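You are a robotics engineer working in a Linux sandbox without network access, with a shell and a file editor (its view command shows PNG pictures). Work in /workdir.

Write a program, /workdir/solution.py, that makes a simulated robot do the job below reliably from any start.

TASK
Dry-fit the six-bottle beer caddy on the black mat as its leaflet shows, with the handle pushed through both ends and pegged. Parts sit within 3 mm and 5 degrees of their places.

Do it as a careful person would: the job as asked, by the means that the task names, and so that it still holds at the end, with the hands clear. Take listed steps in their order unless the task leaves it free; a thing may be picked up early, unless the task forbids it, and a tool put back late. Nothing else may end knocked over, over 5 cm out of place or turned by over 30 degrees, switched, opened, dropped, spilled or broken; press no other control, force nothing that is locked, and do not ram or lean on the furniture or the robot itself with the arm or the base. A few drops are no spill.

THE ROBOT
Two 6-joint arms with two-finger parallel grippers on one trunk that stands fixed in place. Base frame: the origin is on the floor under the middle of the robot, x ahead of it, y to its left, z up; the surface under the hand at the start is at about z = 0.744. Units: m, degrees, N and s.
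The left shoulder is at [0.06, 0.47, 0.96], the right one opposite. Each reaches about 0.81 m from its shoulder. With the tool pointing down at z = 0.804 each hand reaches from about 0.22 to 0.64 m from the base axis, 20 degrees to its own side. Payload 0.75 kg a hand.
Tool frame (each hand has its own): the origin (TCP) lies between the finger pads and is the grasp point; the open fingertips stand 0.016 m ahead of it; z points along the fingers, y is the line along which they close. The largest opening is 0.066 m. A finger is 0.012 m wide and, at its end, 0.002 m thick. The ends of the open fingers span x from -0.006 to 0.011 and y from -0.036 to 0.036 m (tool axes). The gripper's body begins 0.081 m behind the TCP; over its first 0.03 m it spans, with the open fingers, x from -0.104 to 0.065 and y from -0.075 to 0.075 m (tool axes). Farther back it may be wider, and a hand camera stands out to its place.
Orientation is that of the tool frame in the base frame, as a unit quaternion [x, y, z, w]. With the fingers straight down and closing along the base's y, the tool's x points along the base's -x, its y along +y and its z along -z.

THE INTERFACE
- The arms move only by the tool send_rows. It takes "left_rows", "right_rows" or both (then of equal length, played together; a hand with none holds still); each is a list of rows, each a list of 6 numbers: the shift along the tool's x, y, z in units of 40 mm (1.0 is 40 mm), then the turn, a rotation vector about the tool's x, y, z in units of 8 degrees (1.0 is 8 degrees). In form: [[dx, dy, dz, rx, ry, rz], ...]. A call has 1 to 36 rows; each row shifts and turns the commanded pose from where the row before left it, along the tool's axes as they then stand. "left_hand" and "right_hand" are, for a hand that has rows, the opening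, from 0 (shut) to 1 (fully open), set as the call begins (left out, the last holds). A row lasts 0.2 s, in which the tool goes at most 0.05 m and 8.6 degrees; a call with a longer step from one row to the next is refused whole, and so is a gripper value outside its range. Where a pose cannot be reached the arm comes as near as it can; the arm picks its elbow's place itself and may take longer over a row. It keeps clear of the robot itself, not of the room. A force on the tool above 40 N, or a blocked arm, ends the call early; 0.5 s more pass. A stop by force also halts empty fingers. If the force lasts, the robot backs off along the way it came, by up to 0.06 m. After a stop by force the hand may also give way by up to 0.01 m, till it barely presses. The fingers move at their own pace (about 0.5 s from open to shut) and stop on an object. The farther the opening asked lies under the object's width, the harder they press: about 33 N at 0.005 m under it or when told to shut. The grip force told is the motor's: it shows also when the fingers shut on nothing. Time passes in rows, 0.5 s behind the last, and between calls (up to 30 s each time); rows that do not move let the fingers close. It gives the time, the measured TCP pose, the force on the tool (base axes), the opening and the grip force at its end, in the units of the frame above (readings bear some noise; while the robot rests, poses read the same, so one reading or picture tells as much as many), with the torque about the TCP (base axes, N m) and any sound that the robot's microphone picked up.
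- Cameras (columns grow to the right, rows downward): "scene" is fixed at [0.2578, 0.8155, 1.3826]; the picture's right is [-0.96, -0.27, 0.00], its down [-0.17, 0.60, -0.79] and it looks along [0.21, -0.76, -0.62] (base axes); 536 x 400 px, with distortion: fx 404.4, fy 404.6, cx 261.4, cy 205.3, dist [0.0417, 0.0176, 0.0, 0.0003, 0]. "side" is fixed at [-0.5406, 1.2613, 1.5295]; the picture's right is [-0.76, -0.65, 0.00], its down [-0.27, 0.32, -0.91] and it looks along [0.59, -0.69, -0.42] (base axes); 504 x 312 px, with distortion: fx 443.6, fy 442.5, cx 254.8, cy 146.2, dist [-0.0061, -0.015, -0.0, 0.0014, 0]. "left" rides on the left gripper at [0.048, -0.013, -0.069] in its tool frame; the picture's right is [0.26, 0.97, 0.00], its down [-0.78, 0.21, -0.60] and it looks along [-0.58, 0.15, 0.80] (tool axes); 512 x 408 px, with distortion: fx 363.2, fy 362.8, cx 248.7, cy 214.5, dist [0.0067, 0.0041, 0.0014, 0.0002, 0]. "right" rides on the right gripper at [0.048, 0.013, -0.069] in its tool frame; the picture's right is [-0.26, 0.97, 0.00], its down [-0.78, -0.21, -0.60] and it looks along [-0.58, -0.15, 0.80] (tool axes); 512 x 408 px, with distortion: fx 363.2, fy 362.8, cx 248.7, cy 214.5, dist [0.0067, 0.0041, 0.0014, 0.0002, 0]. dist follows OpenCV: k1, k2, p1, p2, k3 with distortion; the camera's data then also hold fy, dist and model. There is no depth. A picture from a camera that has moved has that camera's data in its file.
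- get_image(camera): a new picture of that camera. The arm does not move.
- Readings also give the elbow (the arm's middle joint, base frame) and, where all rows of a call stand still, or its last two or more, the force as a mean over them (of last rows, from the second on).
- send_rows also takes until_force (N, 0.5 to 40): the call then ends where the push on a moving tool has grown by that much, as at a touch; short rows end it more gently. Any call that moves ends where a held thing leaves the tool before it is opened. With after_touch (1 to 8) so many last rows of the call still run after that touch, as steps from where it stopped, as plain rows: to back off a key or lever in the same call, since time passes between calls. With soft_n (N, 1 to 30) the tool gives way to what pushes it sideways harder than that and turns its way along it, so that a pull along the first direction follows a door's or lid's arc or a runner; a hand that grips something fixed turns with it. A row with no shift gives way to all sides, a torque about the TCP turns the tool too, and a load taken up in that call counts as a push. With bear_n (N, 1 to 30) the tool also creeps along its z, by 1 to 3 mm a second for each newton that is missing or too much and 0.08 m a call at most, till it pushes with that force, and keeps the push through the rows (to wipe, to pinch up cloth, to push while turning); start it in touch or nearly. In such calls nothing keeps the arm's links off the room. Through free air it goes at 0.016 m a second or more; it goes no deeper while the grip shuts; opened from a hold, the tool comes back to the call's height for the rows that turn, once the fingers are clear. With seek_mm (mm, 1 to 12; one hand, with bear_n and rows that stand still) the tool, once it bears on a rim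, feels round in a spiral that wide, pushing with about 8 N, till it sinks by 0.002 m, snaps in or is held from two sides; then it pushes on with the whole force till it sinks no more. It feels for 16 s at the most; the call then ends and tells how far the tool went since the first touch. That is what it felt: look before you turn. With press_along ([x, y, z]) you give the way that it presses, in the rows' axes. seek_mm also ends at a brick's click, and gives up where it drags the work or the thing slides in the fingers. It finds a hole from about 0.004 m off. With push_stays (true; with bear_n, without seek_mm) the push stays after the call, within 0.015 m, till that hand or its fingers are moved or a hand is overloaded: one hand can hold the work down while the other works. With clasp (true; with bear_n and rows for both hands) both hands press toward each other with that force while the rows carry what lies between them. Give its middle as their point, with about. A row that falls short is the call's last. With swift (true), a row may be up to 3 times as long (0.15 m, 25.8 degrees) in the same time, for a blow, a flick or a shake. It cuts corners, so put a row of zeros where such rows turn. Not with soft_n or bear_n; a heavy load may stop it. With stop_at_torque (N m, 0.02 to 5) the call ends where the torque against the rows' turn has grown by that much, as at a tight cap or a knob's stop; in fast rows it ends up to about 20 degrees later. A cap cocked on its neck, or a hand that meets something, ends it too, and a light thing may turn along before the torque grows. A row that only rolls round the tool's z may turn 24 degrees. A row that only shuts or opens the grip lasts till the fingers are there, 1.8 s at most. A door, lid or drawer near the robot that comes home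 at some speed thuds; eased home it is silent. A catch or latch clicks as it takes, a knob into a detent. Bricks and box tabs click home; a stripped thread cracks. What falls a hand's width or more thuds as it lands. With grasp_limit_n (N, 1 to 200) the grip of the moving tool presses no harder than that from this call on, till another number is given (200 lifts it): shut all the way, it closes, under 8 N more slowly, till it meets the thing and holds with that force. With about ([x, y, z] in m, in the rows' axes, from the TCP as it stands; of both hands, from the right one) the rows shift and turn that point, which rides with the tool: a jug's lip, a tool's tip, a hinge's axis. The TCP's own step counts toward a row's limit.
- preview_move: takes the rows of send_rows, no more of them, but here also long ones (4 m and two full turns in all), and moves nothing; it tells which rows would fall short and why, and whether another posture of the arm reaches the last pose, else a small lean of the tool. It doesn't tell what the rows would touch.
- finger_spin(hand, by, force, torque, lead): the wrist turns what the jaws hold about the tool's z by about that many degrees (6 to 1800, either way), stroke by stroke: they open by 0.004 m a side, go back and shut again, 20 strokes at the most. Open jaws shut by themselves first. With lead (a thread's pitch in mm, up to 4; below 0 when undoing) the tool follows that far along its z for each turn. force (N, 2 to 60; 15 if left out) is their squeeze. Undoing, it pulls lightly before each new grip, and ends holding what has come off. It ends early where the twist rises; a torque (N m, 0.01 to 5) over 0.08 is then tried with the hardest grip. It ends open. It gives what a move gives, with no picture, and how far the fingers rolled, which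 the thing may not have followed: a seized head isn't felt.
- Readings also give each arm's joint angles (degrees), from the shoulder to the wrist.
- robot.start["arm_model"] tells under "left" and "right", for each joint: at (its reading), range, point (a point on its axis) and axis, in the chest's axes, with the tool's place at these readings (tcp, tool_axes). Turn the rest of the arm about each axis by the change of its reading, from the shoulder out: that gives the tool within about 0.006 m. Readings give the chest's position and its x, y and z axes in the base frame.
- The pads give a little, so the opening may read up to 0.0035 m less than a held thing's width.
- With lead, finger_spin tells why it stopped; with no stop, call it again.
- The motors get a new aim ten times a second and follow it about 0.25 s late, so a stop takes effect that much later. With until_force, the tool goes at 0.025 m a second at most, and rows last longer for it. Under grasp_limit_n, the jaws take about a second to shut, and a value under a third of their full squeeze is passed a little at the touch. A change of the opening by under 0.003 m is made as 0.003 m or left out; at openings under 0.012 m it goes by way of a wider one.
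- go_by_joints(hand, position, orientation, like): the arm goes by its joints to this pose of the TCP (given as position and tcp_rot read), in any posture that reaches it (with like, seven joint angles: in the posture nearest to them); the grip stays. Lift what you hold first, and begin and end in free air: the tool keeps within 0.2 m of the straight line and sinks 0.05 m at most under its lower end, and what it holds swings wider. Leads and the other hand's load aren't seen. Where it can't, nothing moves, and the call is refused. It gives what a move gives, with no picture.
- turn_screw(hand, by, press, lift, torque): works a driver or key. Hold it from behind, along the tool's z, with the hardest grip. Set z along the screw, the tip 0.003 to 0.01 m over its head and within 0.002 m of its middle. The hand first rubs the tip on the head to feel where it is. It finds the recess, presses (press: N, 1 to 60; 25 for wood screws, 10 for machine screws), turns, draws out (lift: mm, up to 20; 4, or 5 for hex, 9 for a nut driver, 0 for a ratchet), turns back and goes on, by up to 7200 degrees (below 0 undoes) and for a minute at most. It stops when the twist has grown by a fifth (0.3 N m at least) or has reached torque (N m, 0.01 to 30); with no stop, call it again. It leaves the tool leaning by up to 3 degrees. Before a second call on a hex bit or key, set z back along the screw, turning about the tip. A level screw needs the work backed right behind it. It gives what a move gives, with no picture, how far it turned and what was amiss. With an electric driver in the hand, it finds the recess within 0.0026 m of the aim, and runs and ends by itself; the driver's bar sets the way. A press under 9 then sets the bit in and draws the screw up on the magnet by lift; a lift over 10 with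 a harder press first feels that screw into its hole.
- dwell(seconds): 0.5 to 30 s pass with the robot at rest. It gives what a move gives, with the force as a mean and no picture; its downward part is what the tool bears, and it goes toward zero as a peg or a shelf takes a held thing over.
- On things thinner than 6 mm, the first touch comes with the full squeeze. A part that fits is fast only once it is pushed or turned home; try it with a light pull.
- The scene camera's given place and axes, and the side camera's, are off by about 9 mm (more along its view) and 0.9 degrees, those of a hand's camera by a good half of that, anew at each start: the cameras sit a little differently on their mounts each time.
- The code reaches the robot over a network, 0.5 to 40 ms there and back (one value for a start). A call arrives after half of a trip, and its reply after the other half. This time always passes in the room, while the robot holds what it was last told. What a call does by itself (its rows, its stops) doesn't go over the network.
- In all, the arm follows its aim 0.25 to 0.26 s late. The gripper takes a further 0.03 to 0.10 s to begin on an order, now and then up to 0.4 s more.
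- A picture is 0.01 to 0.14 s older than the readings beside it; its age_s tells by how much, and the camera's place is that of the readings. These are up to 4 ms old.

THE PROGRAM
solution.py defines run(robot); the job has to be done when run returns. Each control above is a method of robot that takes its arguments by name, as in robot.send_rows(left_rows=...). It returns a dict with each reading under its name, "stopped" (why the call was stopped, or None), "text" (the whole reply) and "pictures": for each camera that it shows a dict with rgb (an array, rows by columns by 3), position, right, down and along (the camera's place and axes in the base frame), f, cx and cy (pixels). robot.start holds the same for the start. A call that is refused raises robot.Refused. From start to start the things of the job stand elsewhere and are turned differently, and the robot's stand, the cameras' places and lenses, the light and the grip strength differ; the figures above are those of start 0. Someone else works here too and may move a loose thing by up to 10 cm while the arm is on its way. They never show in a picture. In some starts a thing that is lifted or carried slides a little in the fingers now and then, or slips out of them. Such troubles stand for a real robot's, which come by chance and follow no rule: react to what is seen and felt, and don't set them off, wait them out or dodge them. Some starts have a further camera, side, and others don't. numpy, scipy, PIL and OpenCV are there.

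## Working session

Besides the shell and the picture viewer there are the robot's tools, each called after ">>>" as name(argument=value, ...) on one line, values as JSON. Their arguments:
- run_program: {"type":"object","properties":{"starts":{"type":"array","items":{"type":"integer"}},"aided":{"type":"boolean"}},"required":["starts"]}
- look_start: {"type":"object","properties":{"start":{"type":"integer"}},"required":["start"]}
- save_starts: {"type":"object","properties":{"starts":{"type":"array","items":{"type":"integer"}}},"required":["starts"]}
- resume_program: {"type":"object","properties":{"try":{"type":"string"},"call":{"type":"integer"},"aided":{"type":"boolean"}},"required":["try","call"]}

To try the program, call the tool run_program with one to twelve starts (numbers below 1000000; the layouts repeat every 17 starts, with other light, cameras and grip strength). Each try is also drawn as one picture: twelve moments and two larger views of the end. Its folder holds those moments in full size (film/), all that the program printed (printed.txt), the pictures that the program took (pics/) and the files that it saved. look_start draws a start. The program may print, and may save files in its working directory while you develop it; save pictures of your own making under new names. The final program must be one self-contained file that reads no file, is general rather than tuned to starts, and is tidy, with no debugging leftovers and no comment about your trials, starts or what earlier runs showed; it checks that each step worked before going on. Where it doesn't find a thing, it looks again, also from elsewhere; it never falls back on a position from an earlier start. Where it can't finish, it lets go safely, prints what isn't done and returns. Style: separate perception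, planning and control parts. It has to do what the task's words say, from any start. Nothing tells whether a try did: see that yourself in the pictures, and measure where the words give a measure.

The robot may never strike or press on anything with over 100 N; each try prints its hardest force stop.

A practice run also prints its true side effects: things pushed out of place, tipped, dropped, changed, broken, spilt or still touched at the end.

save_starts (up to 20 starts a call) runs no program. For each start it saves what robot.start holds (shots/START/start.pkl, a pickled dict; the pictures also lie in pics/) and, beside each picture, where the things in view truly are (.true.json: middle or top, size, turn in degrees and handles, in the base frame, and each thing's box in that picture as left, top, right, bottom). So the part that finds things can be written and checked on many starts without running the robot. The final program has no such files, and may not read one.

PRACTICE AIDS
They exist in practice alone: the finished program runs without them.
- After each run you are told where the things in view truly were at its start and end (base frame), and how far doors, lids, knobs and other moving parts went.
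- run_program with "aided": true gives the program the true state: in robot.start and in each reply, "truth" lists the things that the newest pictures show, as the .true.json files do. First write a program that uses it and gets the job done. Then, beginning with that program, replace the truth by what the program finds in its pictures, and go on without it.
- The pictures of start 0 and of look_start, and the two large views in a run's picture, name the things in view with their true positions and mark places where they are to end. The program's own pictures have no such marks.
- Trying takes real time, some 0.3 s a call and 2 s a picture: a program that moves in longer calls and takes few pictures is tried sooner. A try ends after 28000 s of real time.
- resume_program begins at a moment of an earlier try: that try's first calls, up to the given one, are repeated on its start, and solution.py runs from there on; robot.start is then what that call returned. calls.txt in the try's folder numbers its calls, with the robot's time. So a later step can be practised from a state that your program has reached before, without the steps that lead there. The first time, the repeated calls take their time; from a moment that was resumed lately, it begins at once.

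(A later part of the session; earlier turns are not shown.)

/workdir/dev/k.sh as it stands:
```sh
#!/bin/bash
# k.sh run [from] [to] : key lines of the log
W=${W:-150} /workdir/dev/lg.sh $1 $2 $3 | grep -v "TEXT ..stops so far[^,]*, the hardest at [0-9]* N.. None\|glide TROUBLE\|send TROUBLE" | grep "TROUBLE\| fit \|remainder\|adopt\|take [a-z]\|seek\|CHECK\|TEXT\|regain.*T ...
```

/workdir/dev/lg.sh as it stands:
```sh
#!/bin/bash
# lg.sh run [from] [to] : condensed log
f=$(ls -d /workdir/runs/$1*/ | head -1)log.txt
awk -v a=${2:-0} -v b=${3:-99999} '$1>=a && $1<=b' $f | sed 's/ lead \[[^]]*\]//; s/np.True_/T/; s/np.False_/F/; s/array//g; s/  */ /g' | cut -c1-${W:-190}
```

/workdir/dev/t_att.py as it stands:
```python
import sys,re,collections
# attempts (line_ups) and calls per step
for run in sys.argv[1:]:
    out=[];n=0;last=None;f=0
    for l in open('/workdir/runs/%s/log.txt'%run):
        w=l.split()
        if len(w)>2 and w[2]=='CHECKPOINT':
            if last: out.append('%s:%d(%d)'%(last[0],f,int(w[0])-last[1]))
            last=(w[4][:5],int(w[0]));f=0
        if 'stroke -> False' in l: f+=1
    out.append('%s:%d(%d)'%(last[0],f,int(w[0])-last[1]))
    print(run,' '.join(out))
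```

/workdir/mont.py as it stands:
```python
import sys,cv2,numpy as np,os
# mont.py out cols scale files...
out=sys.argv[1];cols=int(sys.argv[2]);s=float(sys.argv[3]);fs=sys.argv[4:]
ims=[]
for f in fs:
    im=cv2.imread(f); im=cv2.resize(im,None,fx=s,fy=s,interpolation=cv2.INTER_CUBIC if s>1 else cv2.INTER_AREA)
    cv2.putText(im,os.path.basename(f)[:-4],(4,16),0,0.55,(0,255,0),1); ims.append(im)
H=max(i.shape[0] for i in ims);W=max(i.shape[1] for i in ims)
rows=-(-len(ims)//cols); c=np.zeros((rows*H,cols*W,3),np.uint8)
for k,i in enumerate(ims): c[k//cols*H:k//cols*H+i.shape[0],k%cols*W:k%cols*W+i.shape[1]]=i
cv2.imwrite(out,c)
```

```bash
cd /workdir && python3 dev/t_att.py 033_start103 033_start105 033_start106 033_start107 033_start108 033_start110; cat dev/trace.py
```

```text
033_start103 surve:0(13) set_f:0(32) end:0(22) end:3(61) long:0(26) short:0(32) short:1(46) pale:17(337)
033_start105 surve:0(16) set_f:0(68) end:1(26) end:1(47) long:0(23) short:0(29) short:1(44) pale:1(49) pale:0(28) red:0(30) red:0(28) pale:0(33) pale:0(24) top:0(39) top:1(75) handl:0(93) peg:0(40) peg:0(30) inspe:0(7)
033_start106 surve:0(20) set_f:0(35) end:2(51) end:0(38) long:0(40) short:0(30) short:0(42) pale:0(35) pale:0(33) red:0(41) red:0(25) pale:0(33) pale:0(47) top:1(88) top:2(77) handl:2(168) peg:0(46) peg:0(27) inspe:0(7)
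033_start107 surve:0(19) set_f:0(30) end:0(23) end:1(38) long:0(26) short:0(25) short:0(37) pale:1(44) pale:2(37) red:0(40) red:0(30) pale:0(36) pale:0(27) top:1(42) top:3(64) handl:0(96) peg:0(53) peg:0(32) inspe:0(6)
033_start108 surve:0(20) set_f:0(32) end:2(53) end:0(33) long:0(47) short:0(43) short:0(48) pale:0(33) pale:0(38) red:0(34) red:0(23) pale:2(49) pale:0(34) top:5(112) top:2(56) handl:0(91) peg:0(51) peg:0(38) inspe:0(5)
033_start110 surve:0(14) set_f:0(102) end:0(25) end:0(42) long:0(42) short:0(36) short:0(53) pale:0(28) pale:0(25) red:0(30) red:0(25) pale:0(38) pale:0(31) top:0(27) top:2(55) handl:0(83) peg:0(32) peg:0(25) inspe:0(7)
# ---- development tracing (appended to solution.py for practice runs only)
import time,pickle,os,traceback,functools,sys
np.set_printoptions(precision=2,suppress=True,linewidth=200)
LOG=open('log.txt','w');T0=time.time();STATE={'depth':0,'pic':0}
def say(*a): print('%4d %5.0f '%(STATE['rec'].n if 'rec' in STATE else 0,time.time()-T0)+'  '*STATE['depth']+' '.join(map(str,a)),file=LOG,flush=True)
class Rec:
    def __init__(s,robot,n=0): s.robot=robot;s.start=robot.start;s.Refused=robot.Refused;s.n=n;s.wait=0;s.last=robot.start;STATE['rec']=s
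    def __getattr__(s,n):
        if n.startswith('__'): raise AttributeError(n)
        def f(**k):
            t=time.time();r=getattr(s.robot,n)(**k);s.wait+=time.time()-t;s.n+=1
            if n!='get_image':
                s.last=r
                odd=[l for l in r['text'].split('\n') if l.strip() and not l.startswith(('clock','left_','right_','chest')) and 'joints allow' not in l and 'stops so far' not in l]
                if odd or r['stopped']: say('TEXT',odd,r['stopped'])
            return r
        return f
    def __reduce__(s): return (int,())
def nm(b): return b.name if isinstance(b,Hand) else b.kind.name.replace(' ','_')+str(STATE['world'].parts(b.kind).index(b)) if getattr(b,'kind',None) else 'fix'
def sp(v): return (np.asarray(v)/spread(1,1)).round(1)
def wrap(cls,name,before=None,after=None):
    f=getattr(cls,name)
    @functools.wraps(f)
    def g(self,*a,**k):
        if before: say(name,before(self,*a,**k));STATE['depth']+=1
        try: r=f(self,*a,**k)
        except Trouble as e: say(name,'TROUBLE',e);raise
        finally:
            if before: STATE['depth']-=1
        if after:
            m=after(self,r,*a,**k)
            if m is not None: say(name+' ->',m)
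        return r
    setattr(cls,name,g)
def overlay(S,label):
    W=S.world;st=S.stretches(W.present()+list(W.hands.values()));s=2
    im=cv2.resize(S.picture.rgb[...,::-1].astype(np.uint8),None,fx=s,fy=s,interpolation=cv2.INTER_CUBIC)
    for i in range(len(st.pixel)):
        t=st.normal[i,::-1]*[1,-1]*st.length[i]*0.2
        a,b=[tuple(np.round((((st.pixel[i]+k*t)+0.5)*s-0.5)*16).astype(int)) for k in(1,-1)]
        cv2.line(im,a,b,(0,255,0),1,cv2.LINE_AA,4)
    cv2.putText(im,label,(4,30),0,1,(0,255,255),2);os.makedirs('ov',exist_ok=True);cv2.imwrite('ov/%s.jpg'%label,im)
def ev(S): return ' '.join('%s %d/%.2f%s'%(nm(b),e.amount[0],e.support[0],'!' if e.against else '') for b,e in S.evidence.items() if e.amount[0]>60 and b.kind)
def after_look(c,S,name,*a):
    overlay(S,'%04d_%s'%(STATE['rec'].n,name));W=c.world;held=[W.held(h) for h in W.hands.values() if W.held(h)]
    return name+' '+ev(S)+''.join(' | inhand %s'%inhand(p) for p in held)
def inhand(p):
    G=inv(p.value);return '%s'%sp(gap(STATE.get('grip',G)@frame(place=PAD),G@frame(place=PAD)))
def hdesc(h,pose):
    T=pose@h.grip;return '%s c%s tilt %.0f head %.0f q%s cost %.1f'%(h.hand.name,(apply(h.grip,PAD)/MM).round(0),np.arccos(-T[2,2])/DEG,np.arctan2(T[1,2],T[0,2])/DEG,(h.hand.linkage.joints(T)/DEG).round(0),h.cost)
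def st_arm(d,pose=None):
    n=d.hand.name;r=STATE['rec'].last;e='' if pose is None else 'err %s %.1f'%(((d.hand.pose[:3,3]-pose[:3,3])/MM).round(1),norm(gap(pose,d.hand.pose)[3:])/DEG)
    return '%s %s lead %s F %s w %.1f'%(n,e,((d.linkage.joints(d.aim)-d.hand.parent.read)/DEG),np.round(r[n+'_contact_force']),r[n+'_gripper_width']*1000)
wrap(Crew,'look',None,after_look)
wrap(Sighting,'regain',None,lambda S,r,b,*a:(overlay(S,'%04d_regain'%STATE['rec'].n),nm(b),r)[1:])
wrap(Drive,'travel',None,lambda d,r,space,c,*a:'%d corners q%s '%(len(c),(c[-1]/DEG).round(0))+st_arm(d,d.linkage.tool(c[-1])))
wrap(Drive,'glide',None,lambda d,r,poses,*a,**k:st_arm(d,poses[-1]))
wrap(Drive,'settle',lambda d,pose,at,tol,*a:sp(gap(np.eye(4),inv(at)@pose@inv(d.hand.pose)@at)),lambda d,r,pose,at,tol,*a:(sp(gap(np.eye(4),inv(at)@pose@inv(d.hand.pose)@at))))
wrap(Drive,'grip',None,lambda d,r,*a,**k:st_arm(d))
def _take(H,h): STATE['grip']=h.grip;return nm(H.part)+' '+hdesc(h,H.part.pose)
wrap(Handling,'take',_take,lambda H,r,h:r and inhand(H.part))
def _fit(H,h): STATE['grip']=h.twin@STATE.get('grip',h.grip);return nm(H.part)+' fitting %.1f '%h.fitting.cost+hdesc(h,h.fitting.outline()[-1]@h.twin)
wrap(Handling,'fit',_fit,lambda H,r,h:(sp(misfit(H.world,H.part,h.fitting.place)[0]),'floor',sp(gap(H.world.mat.pose@ON_MAT,H.world.floor.pose))))
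wrap(Handling,'line_up',lambda H,f,s:'',lambda H,r,f,s:'doubt %.2f'%H.question(f,s).doubt())
wrap(Handling,'stroke',lambda H,f,s:'',lambda H,r,f,s:r)
wrap(Handling,'remainder',None,lambda H,r,f,s:'%.1f of %.1f astray %.1f off %s'%(r[0]/MM,s.slack/MM,r[1]/MM,sp(gap(f.seat(s.mate)@s.path[-1],H.part.pose))))
wrap(Handling,'back_out',lambda H,f:'');wrap(Handling,'put_down',lambda H:'');wrap(Handling,'approach',None,lambda H,r,h:'REPLAN' if r is None else None)
def onb(T): b=inv(STATE['world'].bench.pose)@T;return '%s x%s z%s'%((b[:3,3]/MM+[552,-2,740]).round(0),b[:3,0].round(2),b[:3,2].round(2))
wrap(Search,'seek',lambda S,p:nm(p),lambda S,r,p:(p.lost,onb(p.pose)))
wrap(Search,'sweep',lambda S,u:'%.0f'%u.odds.sum())
wrap(Crew,'inspect',lambda C,p,*a:nm(p)+' trust %s'%p.trust,lambda C,r,p,*a:'trust %s'%p.trust)
wrap(Finder,'best',None,lambda F,r,p:'%s score %.0f wit %d %s'%(onb(r[0]),r[1],len(F.witnesses(p,r[0])[0]),[tuple(int(v[0]) for v in c.weigh(Marks(p.shape.edges,p.shape.soft,300),r[0][None],1.5,p.kind.red)) for c in F.clues]))
wrap(Job,'recover',lambda J:'');wrap(Job,'adopt',None,lambda J,r,p,pl:(nm(p),r,sp(misfit(J.world,p,pl)[0])) if norm(misfit(J.world,p,pl)[0][:3])<.1 else None)
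def _slide(S,b): STATE['pre']=b.pose
_sl=Sighting.slide
def _slide(S,b):
    p=b.pose;_sl(S,b)
    if not np.array_equal(p,b.pose): say('regain slide True',nm(b),sp(gap(p,b.pose)))
Sighting.slide=_slide
wrap(Planner,'plan',None,lambda P,r,f:[(h.hand.name,round(float(h.cost),1)) for h in r])
wrap(Handling,'drag',lambda H,h,t:h.name,lambda H,r,h,t:('floor',sp(gap(H.world.mat.pose@ON_MAT,H.world.floor.pose))))
def _send(d,r,aims,*a,**k):
    p=d.world.held(d.hand)
    with open('joints.pkl','ab') as f: pickle.dump((STATE['rec'].n,d.hand.name,np.array([d.linkage.joints(x) for x in aims]),d.hand.parent.read,d.lead.way,d.lead.terms(d.hand.parent.read,d.lead.way),STATE['rec'].last['clock'],STATE['rec'].last[d.hand.name+'_contact_force'],sys._getframe(2).f_locals.get('free')),f)
wrap(Drive,'send',None,_send)
wrap(Lookout,'best',None,lambda L,r,*a,**k:'%s promise %.2f'%(L.hand.name,r[1]))
def dump(obj,path,keep=None):
    os.makedirs(os.path.dirname(path),exist_ok=True)
    known={id(Hand.Joints):'Hand.Joints'}
    for k,v in list(globals().items()):
        if isinstance(v,(Kind,Shape)) and k.isupper() or isinstance(v,type) and v.__module__==Kind.__module__: known[id(v)]=k
        if isinstance(v,Kind) and k.isupper():
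            known[id(v.shape)]=k+'.shape'
            for i,p in enumerate(v.places): known[id(p)]='%s.places[%d]'%(k,i)
    for i,v in enumerate(RACKS): known[id(v)]='RACKS[%d]'%i
    class P(pickle.Pickler):
        def persistent_id(s,o):
            if isinstance(o,Rec): return 'rec'
            if id(o) in known: return known[id(o)]
            if isinstance(o,Sighting): return 'None'
            if isinstance(o,Picture):
                t=o.told;rgb=o.rgb if o is keep else 0*o.rgb
                return dict(rgb=cv2.imencode('.png',rgb.astype(np.uint8))[1].tobytes(),f=o.given[0,0],fy=o.given[0,1],cx=o.given[1,0],cy=o.given[1,1],dist=o.dist,right=t[:3,0],down=t[:3,1],along=t[:3,2],position=t[:3,3])
    P(open(path,'wb')).dump(obj)
def checkpoint(obj,label):
    n=STATE['rec'].n;say('CHECKPOINT',label,n);dump(obj,'ck/%d.pkl'%n)
_look=Crew.look
def _look2(C,name,recent=None):
    STATE['recent']=recent;return _look(C,name,recent)
Crew.look=_look2
_abs=Sighting.absorb
def _abs2(S):
    if 'world' in STATE: dump((S.world,S.name,S.picture,STATE.get('recent')),'st/%04d.pkl'%STATE['rec'].n,S.picture)
    return _abs(S)
Sighting.absorb=_abs2
def unpersist(k):
    if isinstance(k,dict): return Picture(dict(k,rgb=cv2.imdecode(np.frombuffer(k['rgb'],np.uint8),1)))
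    return STATE.get('rec') if k=='rec' else eval(k,globals())
def restore(path):
    class U(pickle.Unpickler):
        def persistent_load(s,k): return unpersist(k)
    return U(open(path,'rb')).load()
```

```bash
cd /workdir && W=210 dev/lg.sh 033_start103 250 292; ls runs/033_start103/ov | sed -n 1,400p | tr '\n' ' ' | cut -c1-2600
```

```text
 250 307 grip -> left F [-3. 2. 1.] w 33.8
 251 308 glide -> left err [-0.3 -0.3 0.3] 0.2 F [-10. 4. 2.] w 33.8
 251 308 plan -> [('right', 11.9)]
 251 308 fit pale_slat0 fitting 4.5 right c[124. 0. 11.] tilt 68 head 86 q[14. 60. 52. 75. 66. 74.] cost 11.9
 252 310 travel -> 4 corners q[15. 55. 51. 71. 67. 81.] right err [ 0.8 -1.3 3.9] 0.5 F [-2. -0. 4.] w 4.8
 252 310 line_up 
 252 311 best -> left promise 1.29
 254 313 travel -> 3 corners q[ 21. 39. 92. 145. 31. -11.] left err [1.1 0. 1.2] 0.4 F [-10. 5. 5.] w 65.8
 255 314 look -> left end_panel1 605/0.45 pale_slat0 593/0.65 | inhand [ 2.6 0.1 1.3 -0.3 1.7 -0.2]
 256 314 glide -> right err [-0.6 0.4 1.8] 0.3 F [ 2. -1. 3.] w 4.8
 257 315 look -> left end_panel1 563/0.55 pale_slat0 620/0.71 | inhand [ 2.6 0.2 1.6 0.2 1.8 -0. ]
 257 315 settle [ 0.4 0.8 -2.7 -0.5 -0.1 0.1]
 258 316 settle -> [ 0.2 0.7 -1.1 -0.3 -0. 0.1]
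 259 316 look -> left end_panel1 547/0.56 pale_slat0 614/0.72 | inhand [2.5 0.2 1.6 0.3 2. 0.1]
 259 316 settle [ 0.3 0.7 -1.2 -0.5 0.1 0.2]
 259 316 settle -> [ 0.3 0.7 -1.2 -0.5 0.1 0.2]
 259 316 line_up -> doubt 0.69
 259 316 stroke 
 260 320 glide -> right err [0.4 2.9 6.9] 0.9 F [2. 0. 7.] w 4.8
 261 321 look -> left end_panel1 435/0.52 pale_slat0 526/0.69 | inhand [2.5 0.2 1.5 0.3 2.8 0.3]
 261 321 remainder -> 7.0 of 6.0 astray 0.5 off [-0.1 -0. 6.9 0.8 -0. 0.1]
 261 321 stroke -> False
 262 322 glide -> right err [-0.6 0. -7. ] 0.7 F [ 6. 1. -8.] w 4.8
 262 322 line_up 
 262 322 best -> left promise 0.86
 263 323 look -> left end_panel1 481/0.56 pale_slat0 657/0.66 | inhand [2.4 0.2 1.7 0.6 2.9 0.4]
 264 324 glide -> right err [-0.4 0.7 -1. ] 0.2 F [10. 3. -9.] w 4.8
 264 324 settle [ 0.5 0.3 1.9 -0. 0.2 0. ]
 264 324 settle -> [ 0.5 0.3 1.9 -0. 0.2 0. ]
 264 324 line_up -> doubt 0.94
 264 324 stroke 
 265 327 glide -> right err [0.1 3.7 6.9] 0.9 F [ 3. -2. 7.] w 4.8
 266 328 look -> left end_panel1 410/0.53 pale_slat0 549/0.69 | inhand [2.4 0.2 2. 0.3 2.9 0.7]
 266 328 remainder -> 10.2 of 6.0 astray 4.8 off [-3.6 -1.5 8.8 0.6 0.7 0.8]
 266 328 stroke -> False
 267 330 glide -> right err [-0.5 -0.6 -6.3] 0.8 F [ 8. 2. -8.] w 4.8
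 267 330 line_up 
 267 330 best -> left promise 0.92
 268 331 look -> left end_panel1 519/0.54 pale_slat0 612/0.69 | inhand [2.1 0.3 1.9 0.4 2.9 0.4]
 269 331 glide -> right err [-1.4 0.1 -1.1] 0.5 F [-8. -1. 3.] w 4.8
 270 332 look -> left end_panel1 534/0.58 pale_slat0 573/0.74 | inhand [2. 0.3 2.1 0.5 3. 0.4]
 270 332 settle [-0.1 1.7 1.1 -0.5 0.2 -0. ]
 272 333 settle -> [ 0.3 -0.6 -1.8 -0.9 -0.2 0. ]
 273 334 look -> left end_panel1 531/0.55 pale_slat0 637/0.74 | inhand [1.9 0.4 2.2 0.6 3.1 0.4]
 273 334 settle [ 0.2 -0.6 -1. -0.9 -0.1 0.1]
 273 334 settle -> [ 0.2 -0.6 -1. -0.9 -0.1 0.1]
 273 334 line_up -> doubt 0.73
 273 334 stroke 
 274 338 glide -> right err [2. 2.3 7.6] 1.0 F [16. 3. -1.] w 4.8
 275 339 look -> left end_panel1 452/0.45 pale_slat0 536/0.69 | inhand [2. 0.4 2. 0.3 4.9 0.7]
 275 339 remainder -> 7.3 of 6.0 astray 1.8 off [ 0.7 0.8 5.1 0.9 -1.1 0.5]
 275 339 stroke -> False
 276 341 glide -> right err [-0.9 -0.3 -8.8] 0.9 F [16. 6. -8.] w 4.8
 276 341 line_up 
 276 341 best -> left promise 0.90
 277 342 look -> left end_panel1 489/0.56 pale_slat0 621/0.68 | inhand [1.9 0.3 2. 0.5 5. 0.7]
 278 343 glide -> right err [ 0.2 -0.6 -3.9] 0.5 F [ 1. 1. -7.] w 4.8
 278 343 settle [-0.9 -0.4 5.6 0.3 0.4 0.1]
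 282 344 settle -> [ 0.4 1.7 -4.2 -0.1 -0.2 -0.5]
 283 345 look -> left end_panel1 567/0.56 pale_slat0 620/0.70 | inhand [1.7 0.4 2.2 0.7 5.1 0.6]
 283 345 settle [ 0.2 1.8 -4.3 -0.1 -0.1 -0.3]
 286 346 settle -> [-0.9 -1.1 -0.5 0.4 0.4 0.2]
 287 347 look -> left end_panel1 543/0.57 pale_slat0 635/0.71 | inhand [1.7 0.5 2.3 0.8 5.2 0.5]
 287 347 settle [-0.8 -1. -0.4 0.5 0.4 0.3]
 287 347 settle -> [-0.8 -1. -0.4 0.5 0.4 0.3]
 287 347 line_up -> doubt 0.74
 287 347 stroke 
 289 352 glide -> right err [0.2 2. 7.5] 0.7 F [21. 4. -4.] w 4.8
 290 353 look -> left end_panel1 461/0.51 pale_slat0 526/0.70 | inhand [1.8 0.4 2.2 0.8 6. 0.7]
 290 353 remainder -> 7.3 of 6.0 astray 1.4 off [ 0.8 -0.5 6.8 0.5 -0.2 0.3]
 290 353 stroke -> False
 291 354 glide -> right err [-0.7 -0.6 -5.2] 0.8 F [21. 6. -8.] w 4.8
 291 354 back_out 
 292 355 glide -> right err [-0.4 -0.5 -1.3] 0.5 F [ 2. 1. -8.] w 4.8
 292 355 fit TROUBLE the pale slat does not go in
 292 355 recover 
0000_regain.jpg 0003_right.jpg 0006_left.jpg 0006_regain.jpg 0008_right.jpg 0010_left.jpg 0012_left.jpg 0013_left.jpg 0013_regain.jpg 0015_right.jpg 0017_right.jpg 0019_right.jpg 0030_right.jpg 0032_left.jpg 0032_regain.jpg 0034_left.jpg 0045_left.jpg 0047_left.jpg 0049_right.jpg 0051_right.jpg 0058_left.jpg 0060_left.jpg 0062_left.jpg 0064_left.jpg 0067_left.jpg 0070_right.jpg 0072_right.jpg 0078_left.jpg 0078_regain.jpg 0080_left.jpg 0090_right.jpg 0092_right.jpg 0094_right.jpg 0096_right.jpg 0098_right.jpg 0100_right.jpg 0102_right.jpg 0106_right.jpg 0108_right.jpg 0110_right.jpg 0113_right.jpg 0115_right.jpg 0117_right.jpg 0121_right.jpg 0123_right.jpg 0125_right.jpg 0128_right.jpg 0130_regain.jpg 0130_right.jpg 0132_regain.jpg 0132_right.jpg 0140_left.jpg 0142_left.jpg 0145_left.jpg 0147_left.jpg 0151_left.jpg 0154_left.jpg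 0156_left.jpg 0159_right.jpg 0161_right.jpg 0168_left.jpg 0170_left.jpg 0172_left.jpg 0174_left.jpg 0176_left.jpg 0178_left.jpg 0178_regain.jpg 0179_right.jpg 0181_left.jpg 0183_left.jpg 0186_left.jpg 0189_right.jpg 0191_right.jpg 0199_left.jpg 0201_left.jpg 0210_right.jpg 0212_right.jpg 0215_right.jpg 0217_right.jpg 0218_right.jpg 0220_right.jpg 0222_right.jpg 0224_right.jpg 0227_right.jpg 0229_right.jpg 0232_right.jpg 0235_left.jpg 0237_left.jpg 0243_right.jpg 0245_right.jpg 0255_left.jpg 0257_left.jpg 0259_left.jpg 0261_left.jpg 0263_left.jpg 0266_left.jpg 0268_left.jpg 0270_left.jpg 0273_left.jpg 0275_left.jpg 0277_left.jpg 0283_left.jpg 0287_left.jpg 0290_left.jpg 0293_regain.jpg 0293_right.jpg 0295_left.jpg 0297_left.jpg 0300_left.jpg 0303_left.jpg 0305_left.jpg 0308_left.jpg 0310_left.jpg 0312_left.jpg 0315_left.jpg 0317_left.jpg 0319_left.jpg 0322_left.jpg 0324_left.jpg 0327_regain.jpg 0327_right.jpg 0331_left.jpg 0333_left.jpg 0337_left.jpg 0339_left.jpg 0342_left.jpg 0344_left.jpg 0346_left.jpg 0349_left.jpg 0352_left.jpg 0354_left.jpg 0354_regain.jpg 0356_left.jpg 0360_left.jpg 0363_left.jpg 0363_regain.jpg 0366_right.jpg 0368_left.jpg 0368_regain.jpg 0370_left.jpg 0374_left.jpg 0376_left.jpg 0376_regain.jpg 0378_left.jpg 0381_left.jpg 0381_regain.jpg 0383_left.jpg 0385_left.jpg 0390_left.jpg 0394_left.jpg 0397_left.jpg 0399_left.jpg 0399_regain.jpg 0405_left.jpg 0405_regain.jpg 0408_left.jpg 0408_regain.jpg 0409_left.jpg 0409_regain.jpg 0411_regain.jpg 0411_right.jpg 0414_regain.jpg 0414_right.jpg 0416_regain.jpg 0416_right.jpg 0419_left.jpg 0419_regain.jpg 0420_scene.jpg 0421_side.jpg 0422_regain.jpg 0422_right.jpg 0424_regain.jpg 0424_right.jpg 0427_right.jpg 0429_right.jpg 0437_left.jpg 0439_left.jpg 0441_left.jpg 
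```

```bash
cd /workdir && python3 mont.py v/a.jpg 2 0.8 runs/033_start103/ov/0259_left.jpg runs/033_start103/ov/0261_left.jpg runs/033_start103/ov/0266_left.jpg runs/033_start103/ov/0293_right.jpg; for r in 105 106 107 108 110; do echo == $r; W=150 dev/k.sh 033_start$r | awk '/CHECKPOINT 7/,/CHECKPOINT 13/' | grep " fit pale\| fit red\| rem "; done
```

```text
== 105
272 fit pale_slat0 f4.5 right c[-125. 0. -9.] tilt 67 head 88 q[15. 62. 47. 72. 67. 77.] cost 12.4
284 rem 11.2 a 5.6 off [-2.9 -3.6 7. -0.1 2.1 0.7]
296 rem -1.5 a 0.9 off [ 0.4 -0.3 -3.6 -0.1 -1.1 -0.3]
309 fit pale_slat1 f1.5 left c[-0. -0. 6.] tilt 23 head -91 q[ 43. 55. 50. 19. 62. -57.] cost 3.7
325 rem 3.2 a 2.6 off [-0.5 0.6 2. -0.4 0.6 1. ]
327 rem 2.4 a 3.4 off [-0.4 -1. 1. -0.5 0.7 1.3]
347 fit red_slat0 f2.7 right c[-124. 0. 9.] tilt 67 head 87 q[ 16. 62. 47. 72. 67. -102.] cost 11.2
357 rem 3.2 a 1.2 off [-1. -0.1 3.1 0.3 -0.1 0.2]
368 fit red_slat1 f0.0 left c[-1. 0. 7.] tilt 23 head -91 q[ 42. 54. 50. 19. 62. -57.] cost 2.1
383 rem 2.4 a 2.6 off [-0.4 2.1 2. 0.1 0.2 0.3]
385 rem 2.8 a 1.0 off [-0.3 -0.1 2.8 -0.8 0. 0.5]
407 fit pale_slat2 f1.0 right c[126. 0. 10.] tilt 67 head 87 q[ 15. 61. 47. 72. 67. -102.] cost 8.4
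418 rem 1.6 a 1.4 off [-1.2 0.5 1.6 0.1 -0. -0.1]
428 fit pale_slat3 f1.0 left c[18. -0. 6.] tilt 15 head -90 q[ 43. 52. 45. 11. 74. 128.] cost 4.0
442 rem 0.8 a 3.0 off [-0.6 2.6 0.7 0.1 0.1 0.2]
== 106
275 fit pale_slat0 f4.5 right c[-125. 0. 9.] tilt 67 head 86 q[ 14. 60. 52. 74. 65. -105.] cost 11.7
288 rem 3.8 a 1.4 off [-0.4 -0.8 3.6 0.3 -0.1 0.2]
308 fit pale_slat1 f1.5 right c[-0. -0. -8.] tilt 23 head 86 q[ 43. 55. 49. 18. 60. -50.] cost 3.7
317 rem 1.0 a 4.2 off [ 0.6 2.6 1. -0.1 0. -0.8]
319 rem 5.4 a 3.0 off [-2. 1.1 4.4 0.1 0.5 -0.6]
321 rem 1.6 a 2.9 off [-2.2 1.1 0.4 0.4 0.6 -0.5]
345 fit red_slat0 f2.7 right c[-126. 0. -8.] tilt 60 head 86 q[15. 59. 50. 65. 64. 81.] cost 9.6
362 rem 1.1 a 0.4 off [-0. -0.4 0.6 -0.1 -0.3 -0. ]
373 fit red_slat1 f0.0 left c[-1. 0. 7.] tilt 22 head -94 q[ 43. 59. 41. 19. 67. -57.] cost 3.4
385 rem 4.2 a 2.6 off [-0.7 2.5 2.9 0.7 -0.6 0. ]
387 rem 3.8 a 0.7 off [-0.1 0.6 2.2 0.1 -0.9 -0.1]
409 fit pale_slat2 f1.0 right c[126. -0. 9.] tilt 67 head 86 q[ 14. 59. 53. 74. 65. -105.] cost 7.5
420 rem 3.8 a 1.2 off [-1.2 0. 3.6 0.3 0.1 0. ]
442 fit pale_slat3 f0.0 right c[57. -0. -8.] tilt 37 head 86 q[ 44. 57. 45. 30. 53. -55.] cost 2.4
465 rem 2.1 a 1.6 off [-1.1 0.9 2. 0.3 0.1 -0.2]
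467 rem 2.3 a 0.5 off [-0.3 -0.2 2. -0.2 0.2 -0.1]
== 107
216 fit pale_slat0 f4.5 right c[-125. -0. -9.] tilt 67 head 86 q[14. 61. 50. 74. 66. 75.] cost 12.1
228 rem 9.0 a 4.0 off [-1.1 -2.3 7.2 0.6 0.9 0.7]
239 rem 4.7 a 0.7 off [ 0.2 -0.2 1.4 0. 1.6 -0.2]
249 fit pale_slat1 f1.5 left c[-0. -0. 7.] tilt 22 head -94 q[ 43. 58. 43. 19. 65. -57.] cost 4.8
262 rem 9.5 a 4.4 off [ 0.5 3.3 9.2 0.7 -0.1 0.6]
267 rem 6.9 a 3.5 off [ 1. 2.8 6.4 0.7 -0.2 0.4]
274 rem 4.8 a 3.1 off [ 0.2 2.8 3.9 0.4 -0.5 0.2]
276 rem 1.7 a 1.4 off [-0.7 0.8 1.3 0. 0.2 0.2]
296 fit red_slat0 f2.7 right c[-125. -0. -10.] tilt 67 head 86 q[ 14. 61. 50. 73. 66. -103.] cost 10.1
313 rem -0.3 a 0.7 off [ 0.9 0.1 -3.8 -0.1 -1.8 0. ]
327 fit red_slat1 f0.0 left c[-1. 0. 6.] tilt 22 head -94 q[ 43. 58. 44. 19. 65. -57.] cost 3.2
344 rem 1.6 a 3.4 off [-1.7 2.1 1.5 -0. -0.1 -0.4]
346 rem 1.9 a 1.5 off [-0.4 0.7 1.2 -0.6 -0.3 -0.3]
370 fit pale_slat2 f1.0 right c[-126. -0. 9.] tilt 75 head 86 q[ 13. 63. 52. 82. 68. -111.] cost 8.0
382 rem 0.5 a 1.0 off [-1. 0. -0.3 0.1 -0.4 -0.1]
393 fit pale_slat3 f0.0 left c[-18. 0. -7.] tilt 22 head -94 q[ 41. 52. 49. 19. 66. -58.] cost 2.3
407 rem 0.3 a 3.6 off [-2.5 2.1 0.1 0.1 0.1 0.3]
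409 rem 1.2 a 2.3 off [-1.1 1.3 1. 0.2 0.1 0.4]
== 108
295 fit pale_slat0 f4.5 right c[-125. 0. 9.] tilt 75 head 87 q[ 14. 62. 53. 83. 68. -111.] cost 11.5
306 rem 0.5 a 0.6 off [ 0. -0.1 -0.8 0.4 -0.7 -0.2]
327 fit pale_slat1 f1.5 right c[-2. 0. 7.] tilt 23 head 86 q[ 44. 56. 48. 17. 60. -49.] cost 3.7
342 rem 4.8 a 2.1 off [-1.6 1. 4. 0.4 0.4 0.3]
344 rem 2.7 a 0.9 off [-1. 0. 2.2 0.1 0.3 0. ]
370 fit red_slat0 f2.7 right c[-123. -0. -9.] tilt 68 head 86 q[15. 60. 53. 75. 65. 74.] cost 11.3
378 rem 1.4 a 1.5 off [-0.7 -0.2 -6.4 0.4 -4.1 0. ]
389 fit red_slat1 f0.0 left c[-0. 0. -6.] tilt 22 head -94 q[ 43. 56. 47. 19. 64. -58.] cost 2.4
399 rem 1.7 a 3.7 off [-1.5 3. 1.3 -0.2 -0.2 0.2]
401 rem 0.9 a 1.8 off [-1.3 0.9 0.8 -0.4 -0.1 0.1]
422 fit pale_slat2 f1.0 right c[-124. -0. 8.] tilt 75 head 86 q[ 14. 62. 53. 83. 68. -111.] cost 8.7
436 rem 7.3 a 1.5 off [-0.5 -0.9 7.1 0.4 0.1 0.3]
441 rem 9.1 a 1.7 off [-1.2 -0.5 7.5 -0.3 -0.8 0.3]
446 rem 5.9 a 2.6 off [-2.1 -0.1 2.7 0.5 -1.7 0.5]
473 fit pale_slat3 f1.0 left c[18. 0. 8.] tilt 15 head -93 q[ 43. 54. 41. 12. 75. 128.] cost 4.6
484 rem 5.0 a 3.9 off [-0.6 2.5 3.8 0.4 -0.6 -0.7]
== 110
331 fit pale_slat0 f4.5 right c[-124. -0. -9.] tilt 67 head 86 q[14. 60. 54. 75. 65. 74.] cost 12.4
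339 rem 0.7 a 1.3 off [ 0.6 0.3 -1.7 -0.1 -1.2 -0.4]
349 fit pale_slat1 f1.5 left c[-1. 0. 6.] tilt 23 head -94 q[ 43. 58. 45. 20. 64. -58.] cost 4.4
362 rem 4.2 a 2.0 off [-0.5 1.4 3.5 0.7 -0.4 0.3]
364 rem 1.4 a 1.7 off [-1. 0.4 0.4 -0.1 0.5 0.5]
386 fit red_slat1 f2.7 right c[-124. 0. 10.] tilt 67 head 86 q[ 15. 60. 53. 75. 65. -106.] cost 10.0
394 rem 2.6 a 0.5 off [-0.2 -0.3 1.5 -0.1 -0.6 -0.1]
406 fit red_slat0 f0.0 left c[1. 0. 9.] tilt 22 head -94 q[ 43. 57. 44. 19. 66. -57.] cost 3.1
417 rem 2.4 a 2.5 off [-0.3 2. 2.2 0.8 0.1 0.3]
419 rem 1.0 a 1.2 off [-0.2 0.9 0.7 0.2 0.1 0.1]
447 fit pale_slat2 f1.0 right c[126. 0. -9.] tilt 67 head 86 q[ 14. 59. 53. 74. 65. -105.] cost 7.6
457 rem -1.1 a 1.1 off [-0.9 -0.2 -3.6 -0.3 -1.3 0. ]
467 fit pale_slat3 f0.0 left c[-55. 0. 7.] tilt 7 head -94 q[ 43. 55. 42. 6. 79. -53.] cost 4.1
486 rem 0.0 a 3.4 off [-1.9 2.1 -0.1 0. -0.1 0.4]
488 rem 0.7 a 2.2 off [-1.5 1.1 -0.1 0.5 0.4 0.3]
```

View /workdir/v/a.jpg

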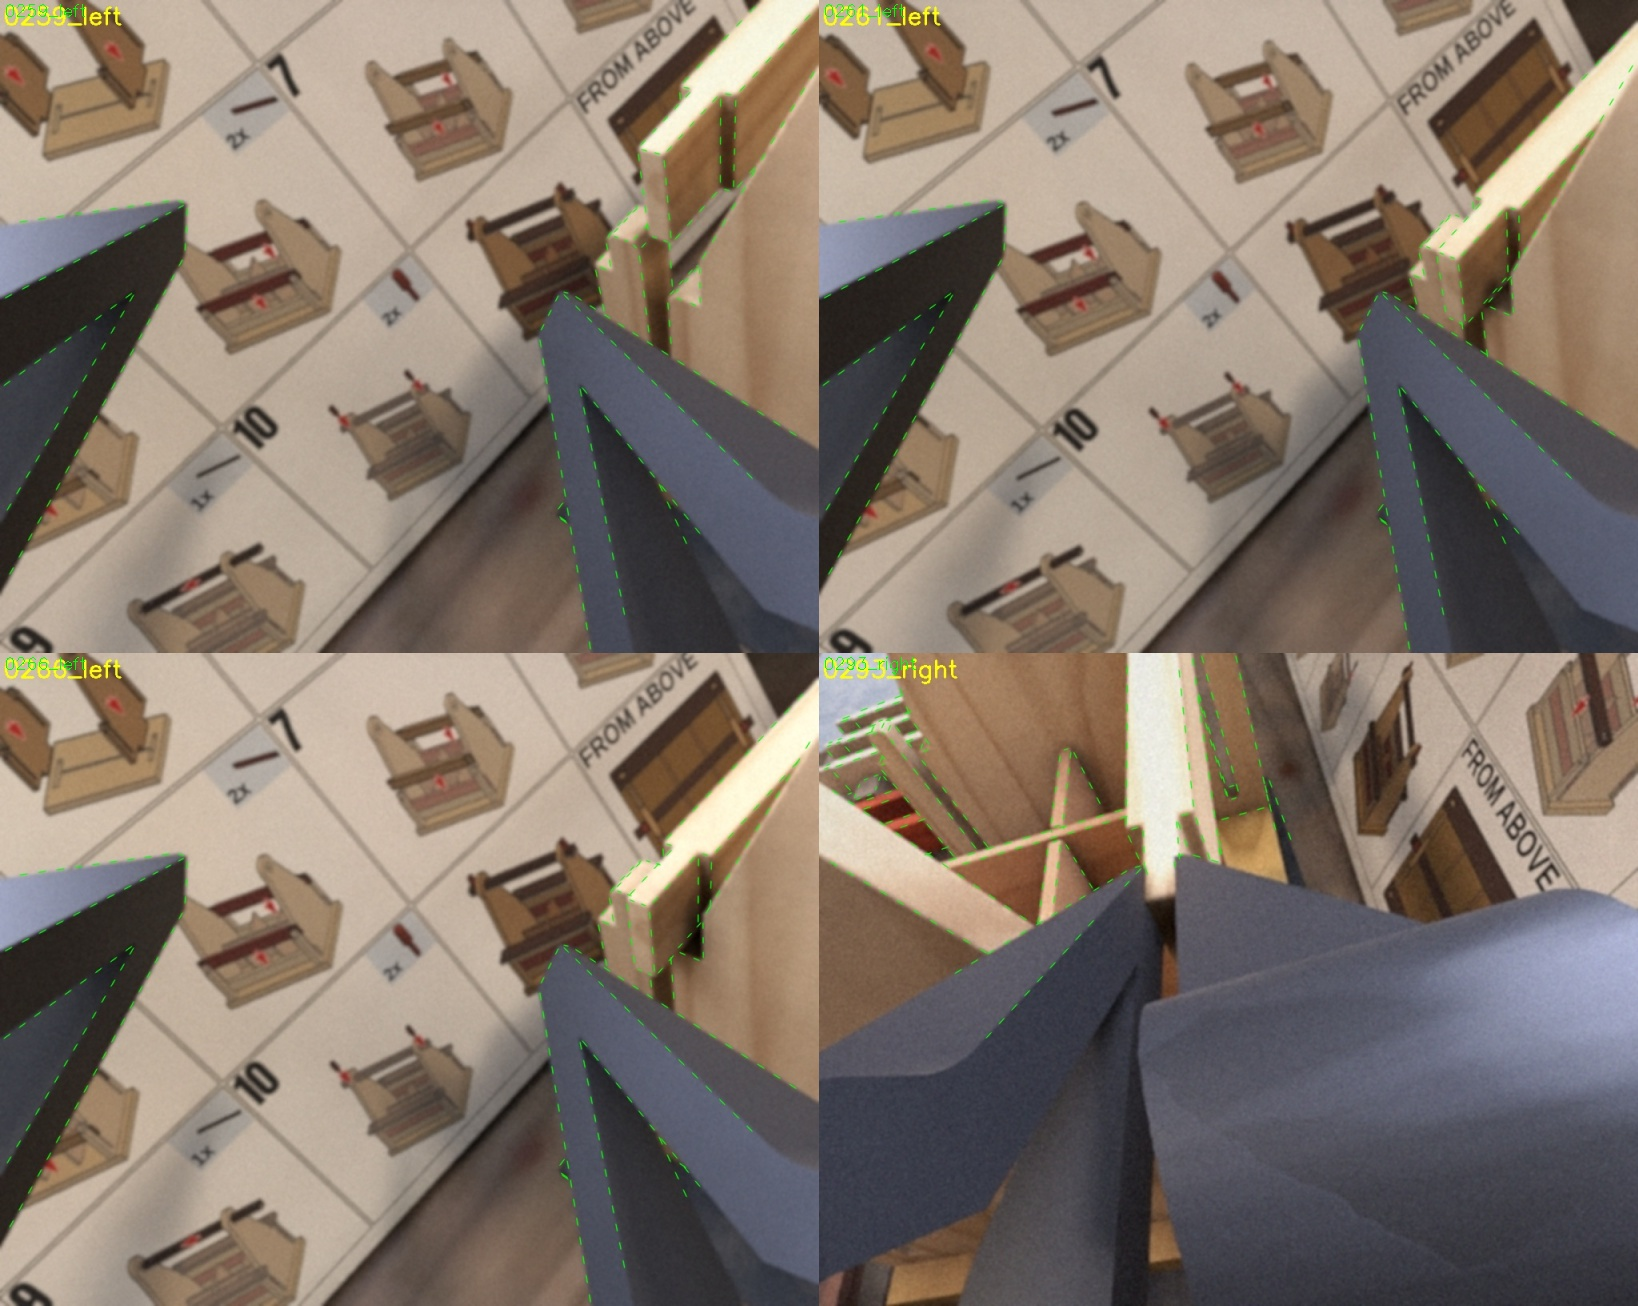

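```bash
cd /workdir && W=210 dev/lg.sh 033_start103 232 251; W=200 dev/k.sh 033_start103 397 470
```

```text
 232 291 look -> right floor0 1081/0.39 end_panel0 1414/0.48 end_panel1 821/0.49 long_divider0 486/0.55 short_divider0 563/0.61 short_divider1 616/0.62 top_rail0 308/0.29 top_rail1 70/0.47
 232 291 fit -> (([ 0.6, -0.8, -0.1, 0.1, 0.1, 0. ]), 'floor', ([ 1.2, -1.2, 0.5, 0.3, 0.1, -3.8]))
 232 291 adopt -> ('short_divider1', T, ([ 0.6, -0.8, -0.1, 0.1, 0.1, 0. ]))
 232 291 CHECKPOINT 7 pale slat 232
 232 291 plan -> [('left', 2.6), ('right', 12.8)]
 232 291 take pale_slat0 left c[-125. 0. -9.] tilt 7 head -76 q[ 2. 63. 42. 7. 74. 91.] cost 2.6
 234 293 travel -> 4 corners q[ 1. 56. 38. 7. 84. 91.] left err [2.1 5.4 2.2] 0.6 F [-24. 1. -1.] w 65.8
 235 294 look -> left pale_slat0 218/0.70 pale_slat3 149/0.58
 236 294 glide -> left err [-0.7 -1.3 1.2] 0.2 F [ 3. -1. 4.] w 33.8
 237 295 look -> left pale_slat0 545/0.68
 238 295 glide -> left err [ 0.1 -1. -0.8] 0.3 F [-14. 2. 3.] w 33.8
 238 295 settle [-0.9 0.1 -0.9 0.2 -0.1 0.2]
 238 295 settle -> [-0.9 0.1 -0.9 0.2 -0.1 0.2]
 239 296 take -> [ 0.6 0. 0.9 -0. 0. -0. ]
 240 296 glide -> left err [-0.1 1.4 -2.6] 0.4 F [14. -1. -7.] w 4.8
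 240 297 plan -> [('left', 0.0), ('right', 12.8)]
 241 299 travel -> 4 corners q[35. 33. 94. 85. 91. 81.] left err [ 1.7 -2.3 -3.7] 0.5 F [ 2. -2. 3.] w 4.8
 241 299 take pale_slat0 right c[125. 0. 9.] tilt 43 head 88 q[41. 7. 64. 31. 79. -0.] cost 12.8
 242 302 travel -> 3 corners q[34. 6. 53. 34. 93. 1.] right err [-2.4 -2.3 1.2] 0.7 F [-0. 1. -6.] w 65.8
 243 303 look -> right floor0 155/0.41 end_panel1 986/0.44 long_divider0 266/0.50 short_divider0 64/0.61 short_divider1 375/0.56 red_slat0 148/0.55 red_slat1 122/0.46 pale_slat0 490/0.52 pale_slat1 95/0.59 | in
 244 304 glide -> right err [ 1.3 0.7 -2. ] 0.1 F [ 1. -0. 5.] w 33.8
 245 305 look -> right floor0 138/0.43 end_panel1 876/0.46 long_divider0 207/0.48 short_divider1 355/0.53 red_slat0 168/0.55 red_slat1 103/0.42 pale_slat0 791/0.60 pale_slat1 76/0.40 | inhand [ 80.2 -0.1 236.1 
 246 306 glide -> right err [ 1.4 -0.1 -0.8] 0.1 F [ 1. -1. 5.] w 33.8
 246 306 settle [ 0.6 1. -0.5 0. -0.1 -0. ]
 248 306 settle -> [-2. -0.7 -0.6 0.4 -0.6 -0.1]
 249 307 take -> [ 2.7 0. 0.4 -0. 0.5 0. ]
 250 307 grip -> left F [-3. 2. 1.] w 33.8
 251 308 glide -> left err [-0.3 -0.3 0.3] 0.2 F [-10. 4. 2.] w 33.8
 251 308 plan -> [('right', 11.9)]
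 251 308 fit pale_slat0 fitting 4.5 right c[124. 0. 11.] tilt 68 head 86 q[14. 60. 52. 75. 66. 74.] cost 11.9
397 rem 13.8 a 7.4 off [-5.7 -2.7 12. 1.1 1. 1. ]
405 rem 2.7 a 1.9 off [-1. -0.3 1.9 -0.2 -0.4 0.6]
409 fit -> (([ 3.3, 1.4, 68.3, 3. , -0.7, 0.4]), 'floor', ([ 2.3, 1.3, 0.3, 0.3, -0.2, -3.3]))
409 adopt -> ('pale_slat0', F, ([ 3.3, 1.4, 68.3, 3. , -0.7, 0.4]))
411 regain -> ('pale_slat0', True)
414 regain -> ('pale_slat0', True)
414 regain -> ('end_panel0', True)
416 regain -> ('long_divider0', True)
416 seek pale_slat0
424 regain -> ('end_panel0', True)
424 seek -> (False, '[630. -8. 843.] x[-0.05 -1. 0.07] z[0.02 0.07 1. ]')
424 adopt -> ('pale_slat0', F, ([ 0.3, 1.2, 57.5, -0.9, -3.6, 0.4]))
424 take pale_slat0 right c[125. -0. -9.] tilt 64 head 87 q[15. 64. 48. 70. 66. 78.] cost 8.9
433 fit pale_slat0 f4.5 right c[125. 0. -8.] tilt 67 head 87 q[14. 64. 47. 73. 67. 75.] cost 13.3
441 rem 10.9 a 5.1 off [-1.4 -4.3 9.5 0.3 0.7 -0.3]
443 line_up TROUBLE the pale slat has shifted too far in the fingers
444 fit TROUBLE the pale slat has shifted too far in the fingers
445 regain -> ('long_divider0', True)
446 take pale_slat0 left c[-18. 0. 7.] tilt 23 head -51 q[ 58. -3. 100. -3. 61. 0.] cost 20.2
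456 TEXT ['stopped in row 12 (left hand): the held thing left the tool; the commanded pose is now the measured one'] stopped in row 12 (left hand): the held thing left the tool; the commanded pos
457 travel TROUBLE the pale slat slipped out of the left hand
458 seek pale_slat0
461 regain -> ('long_divider0', True)
```

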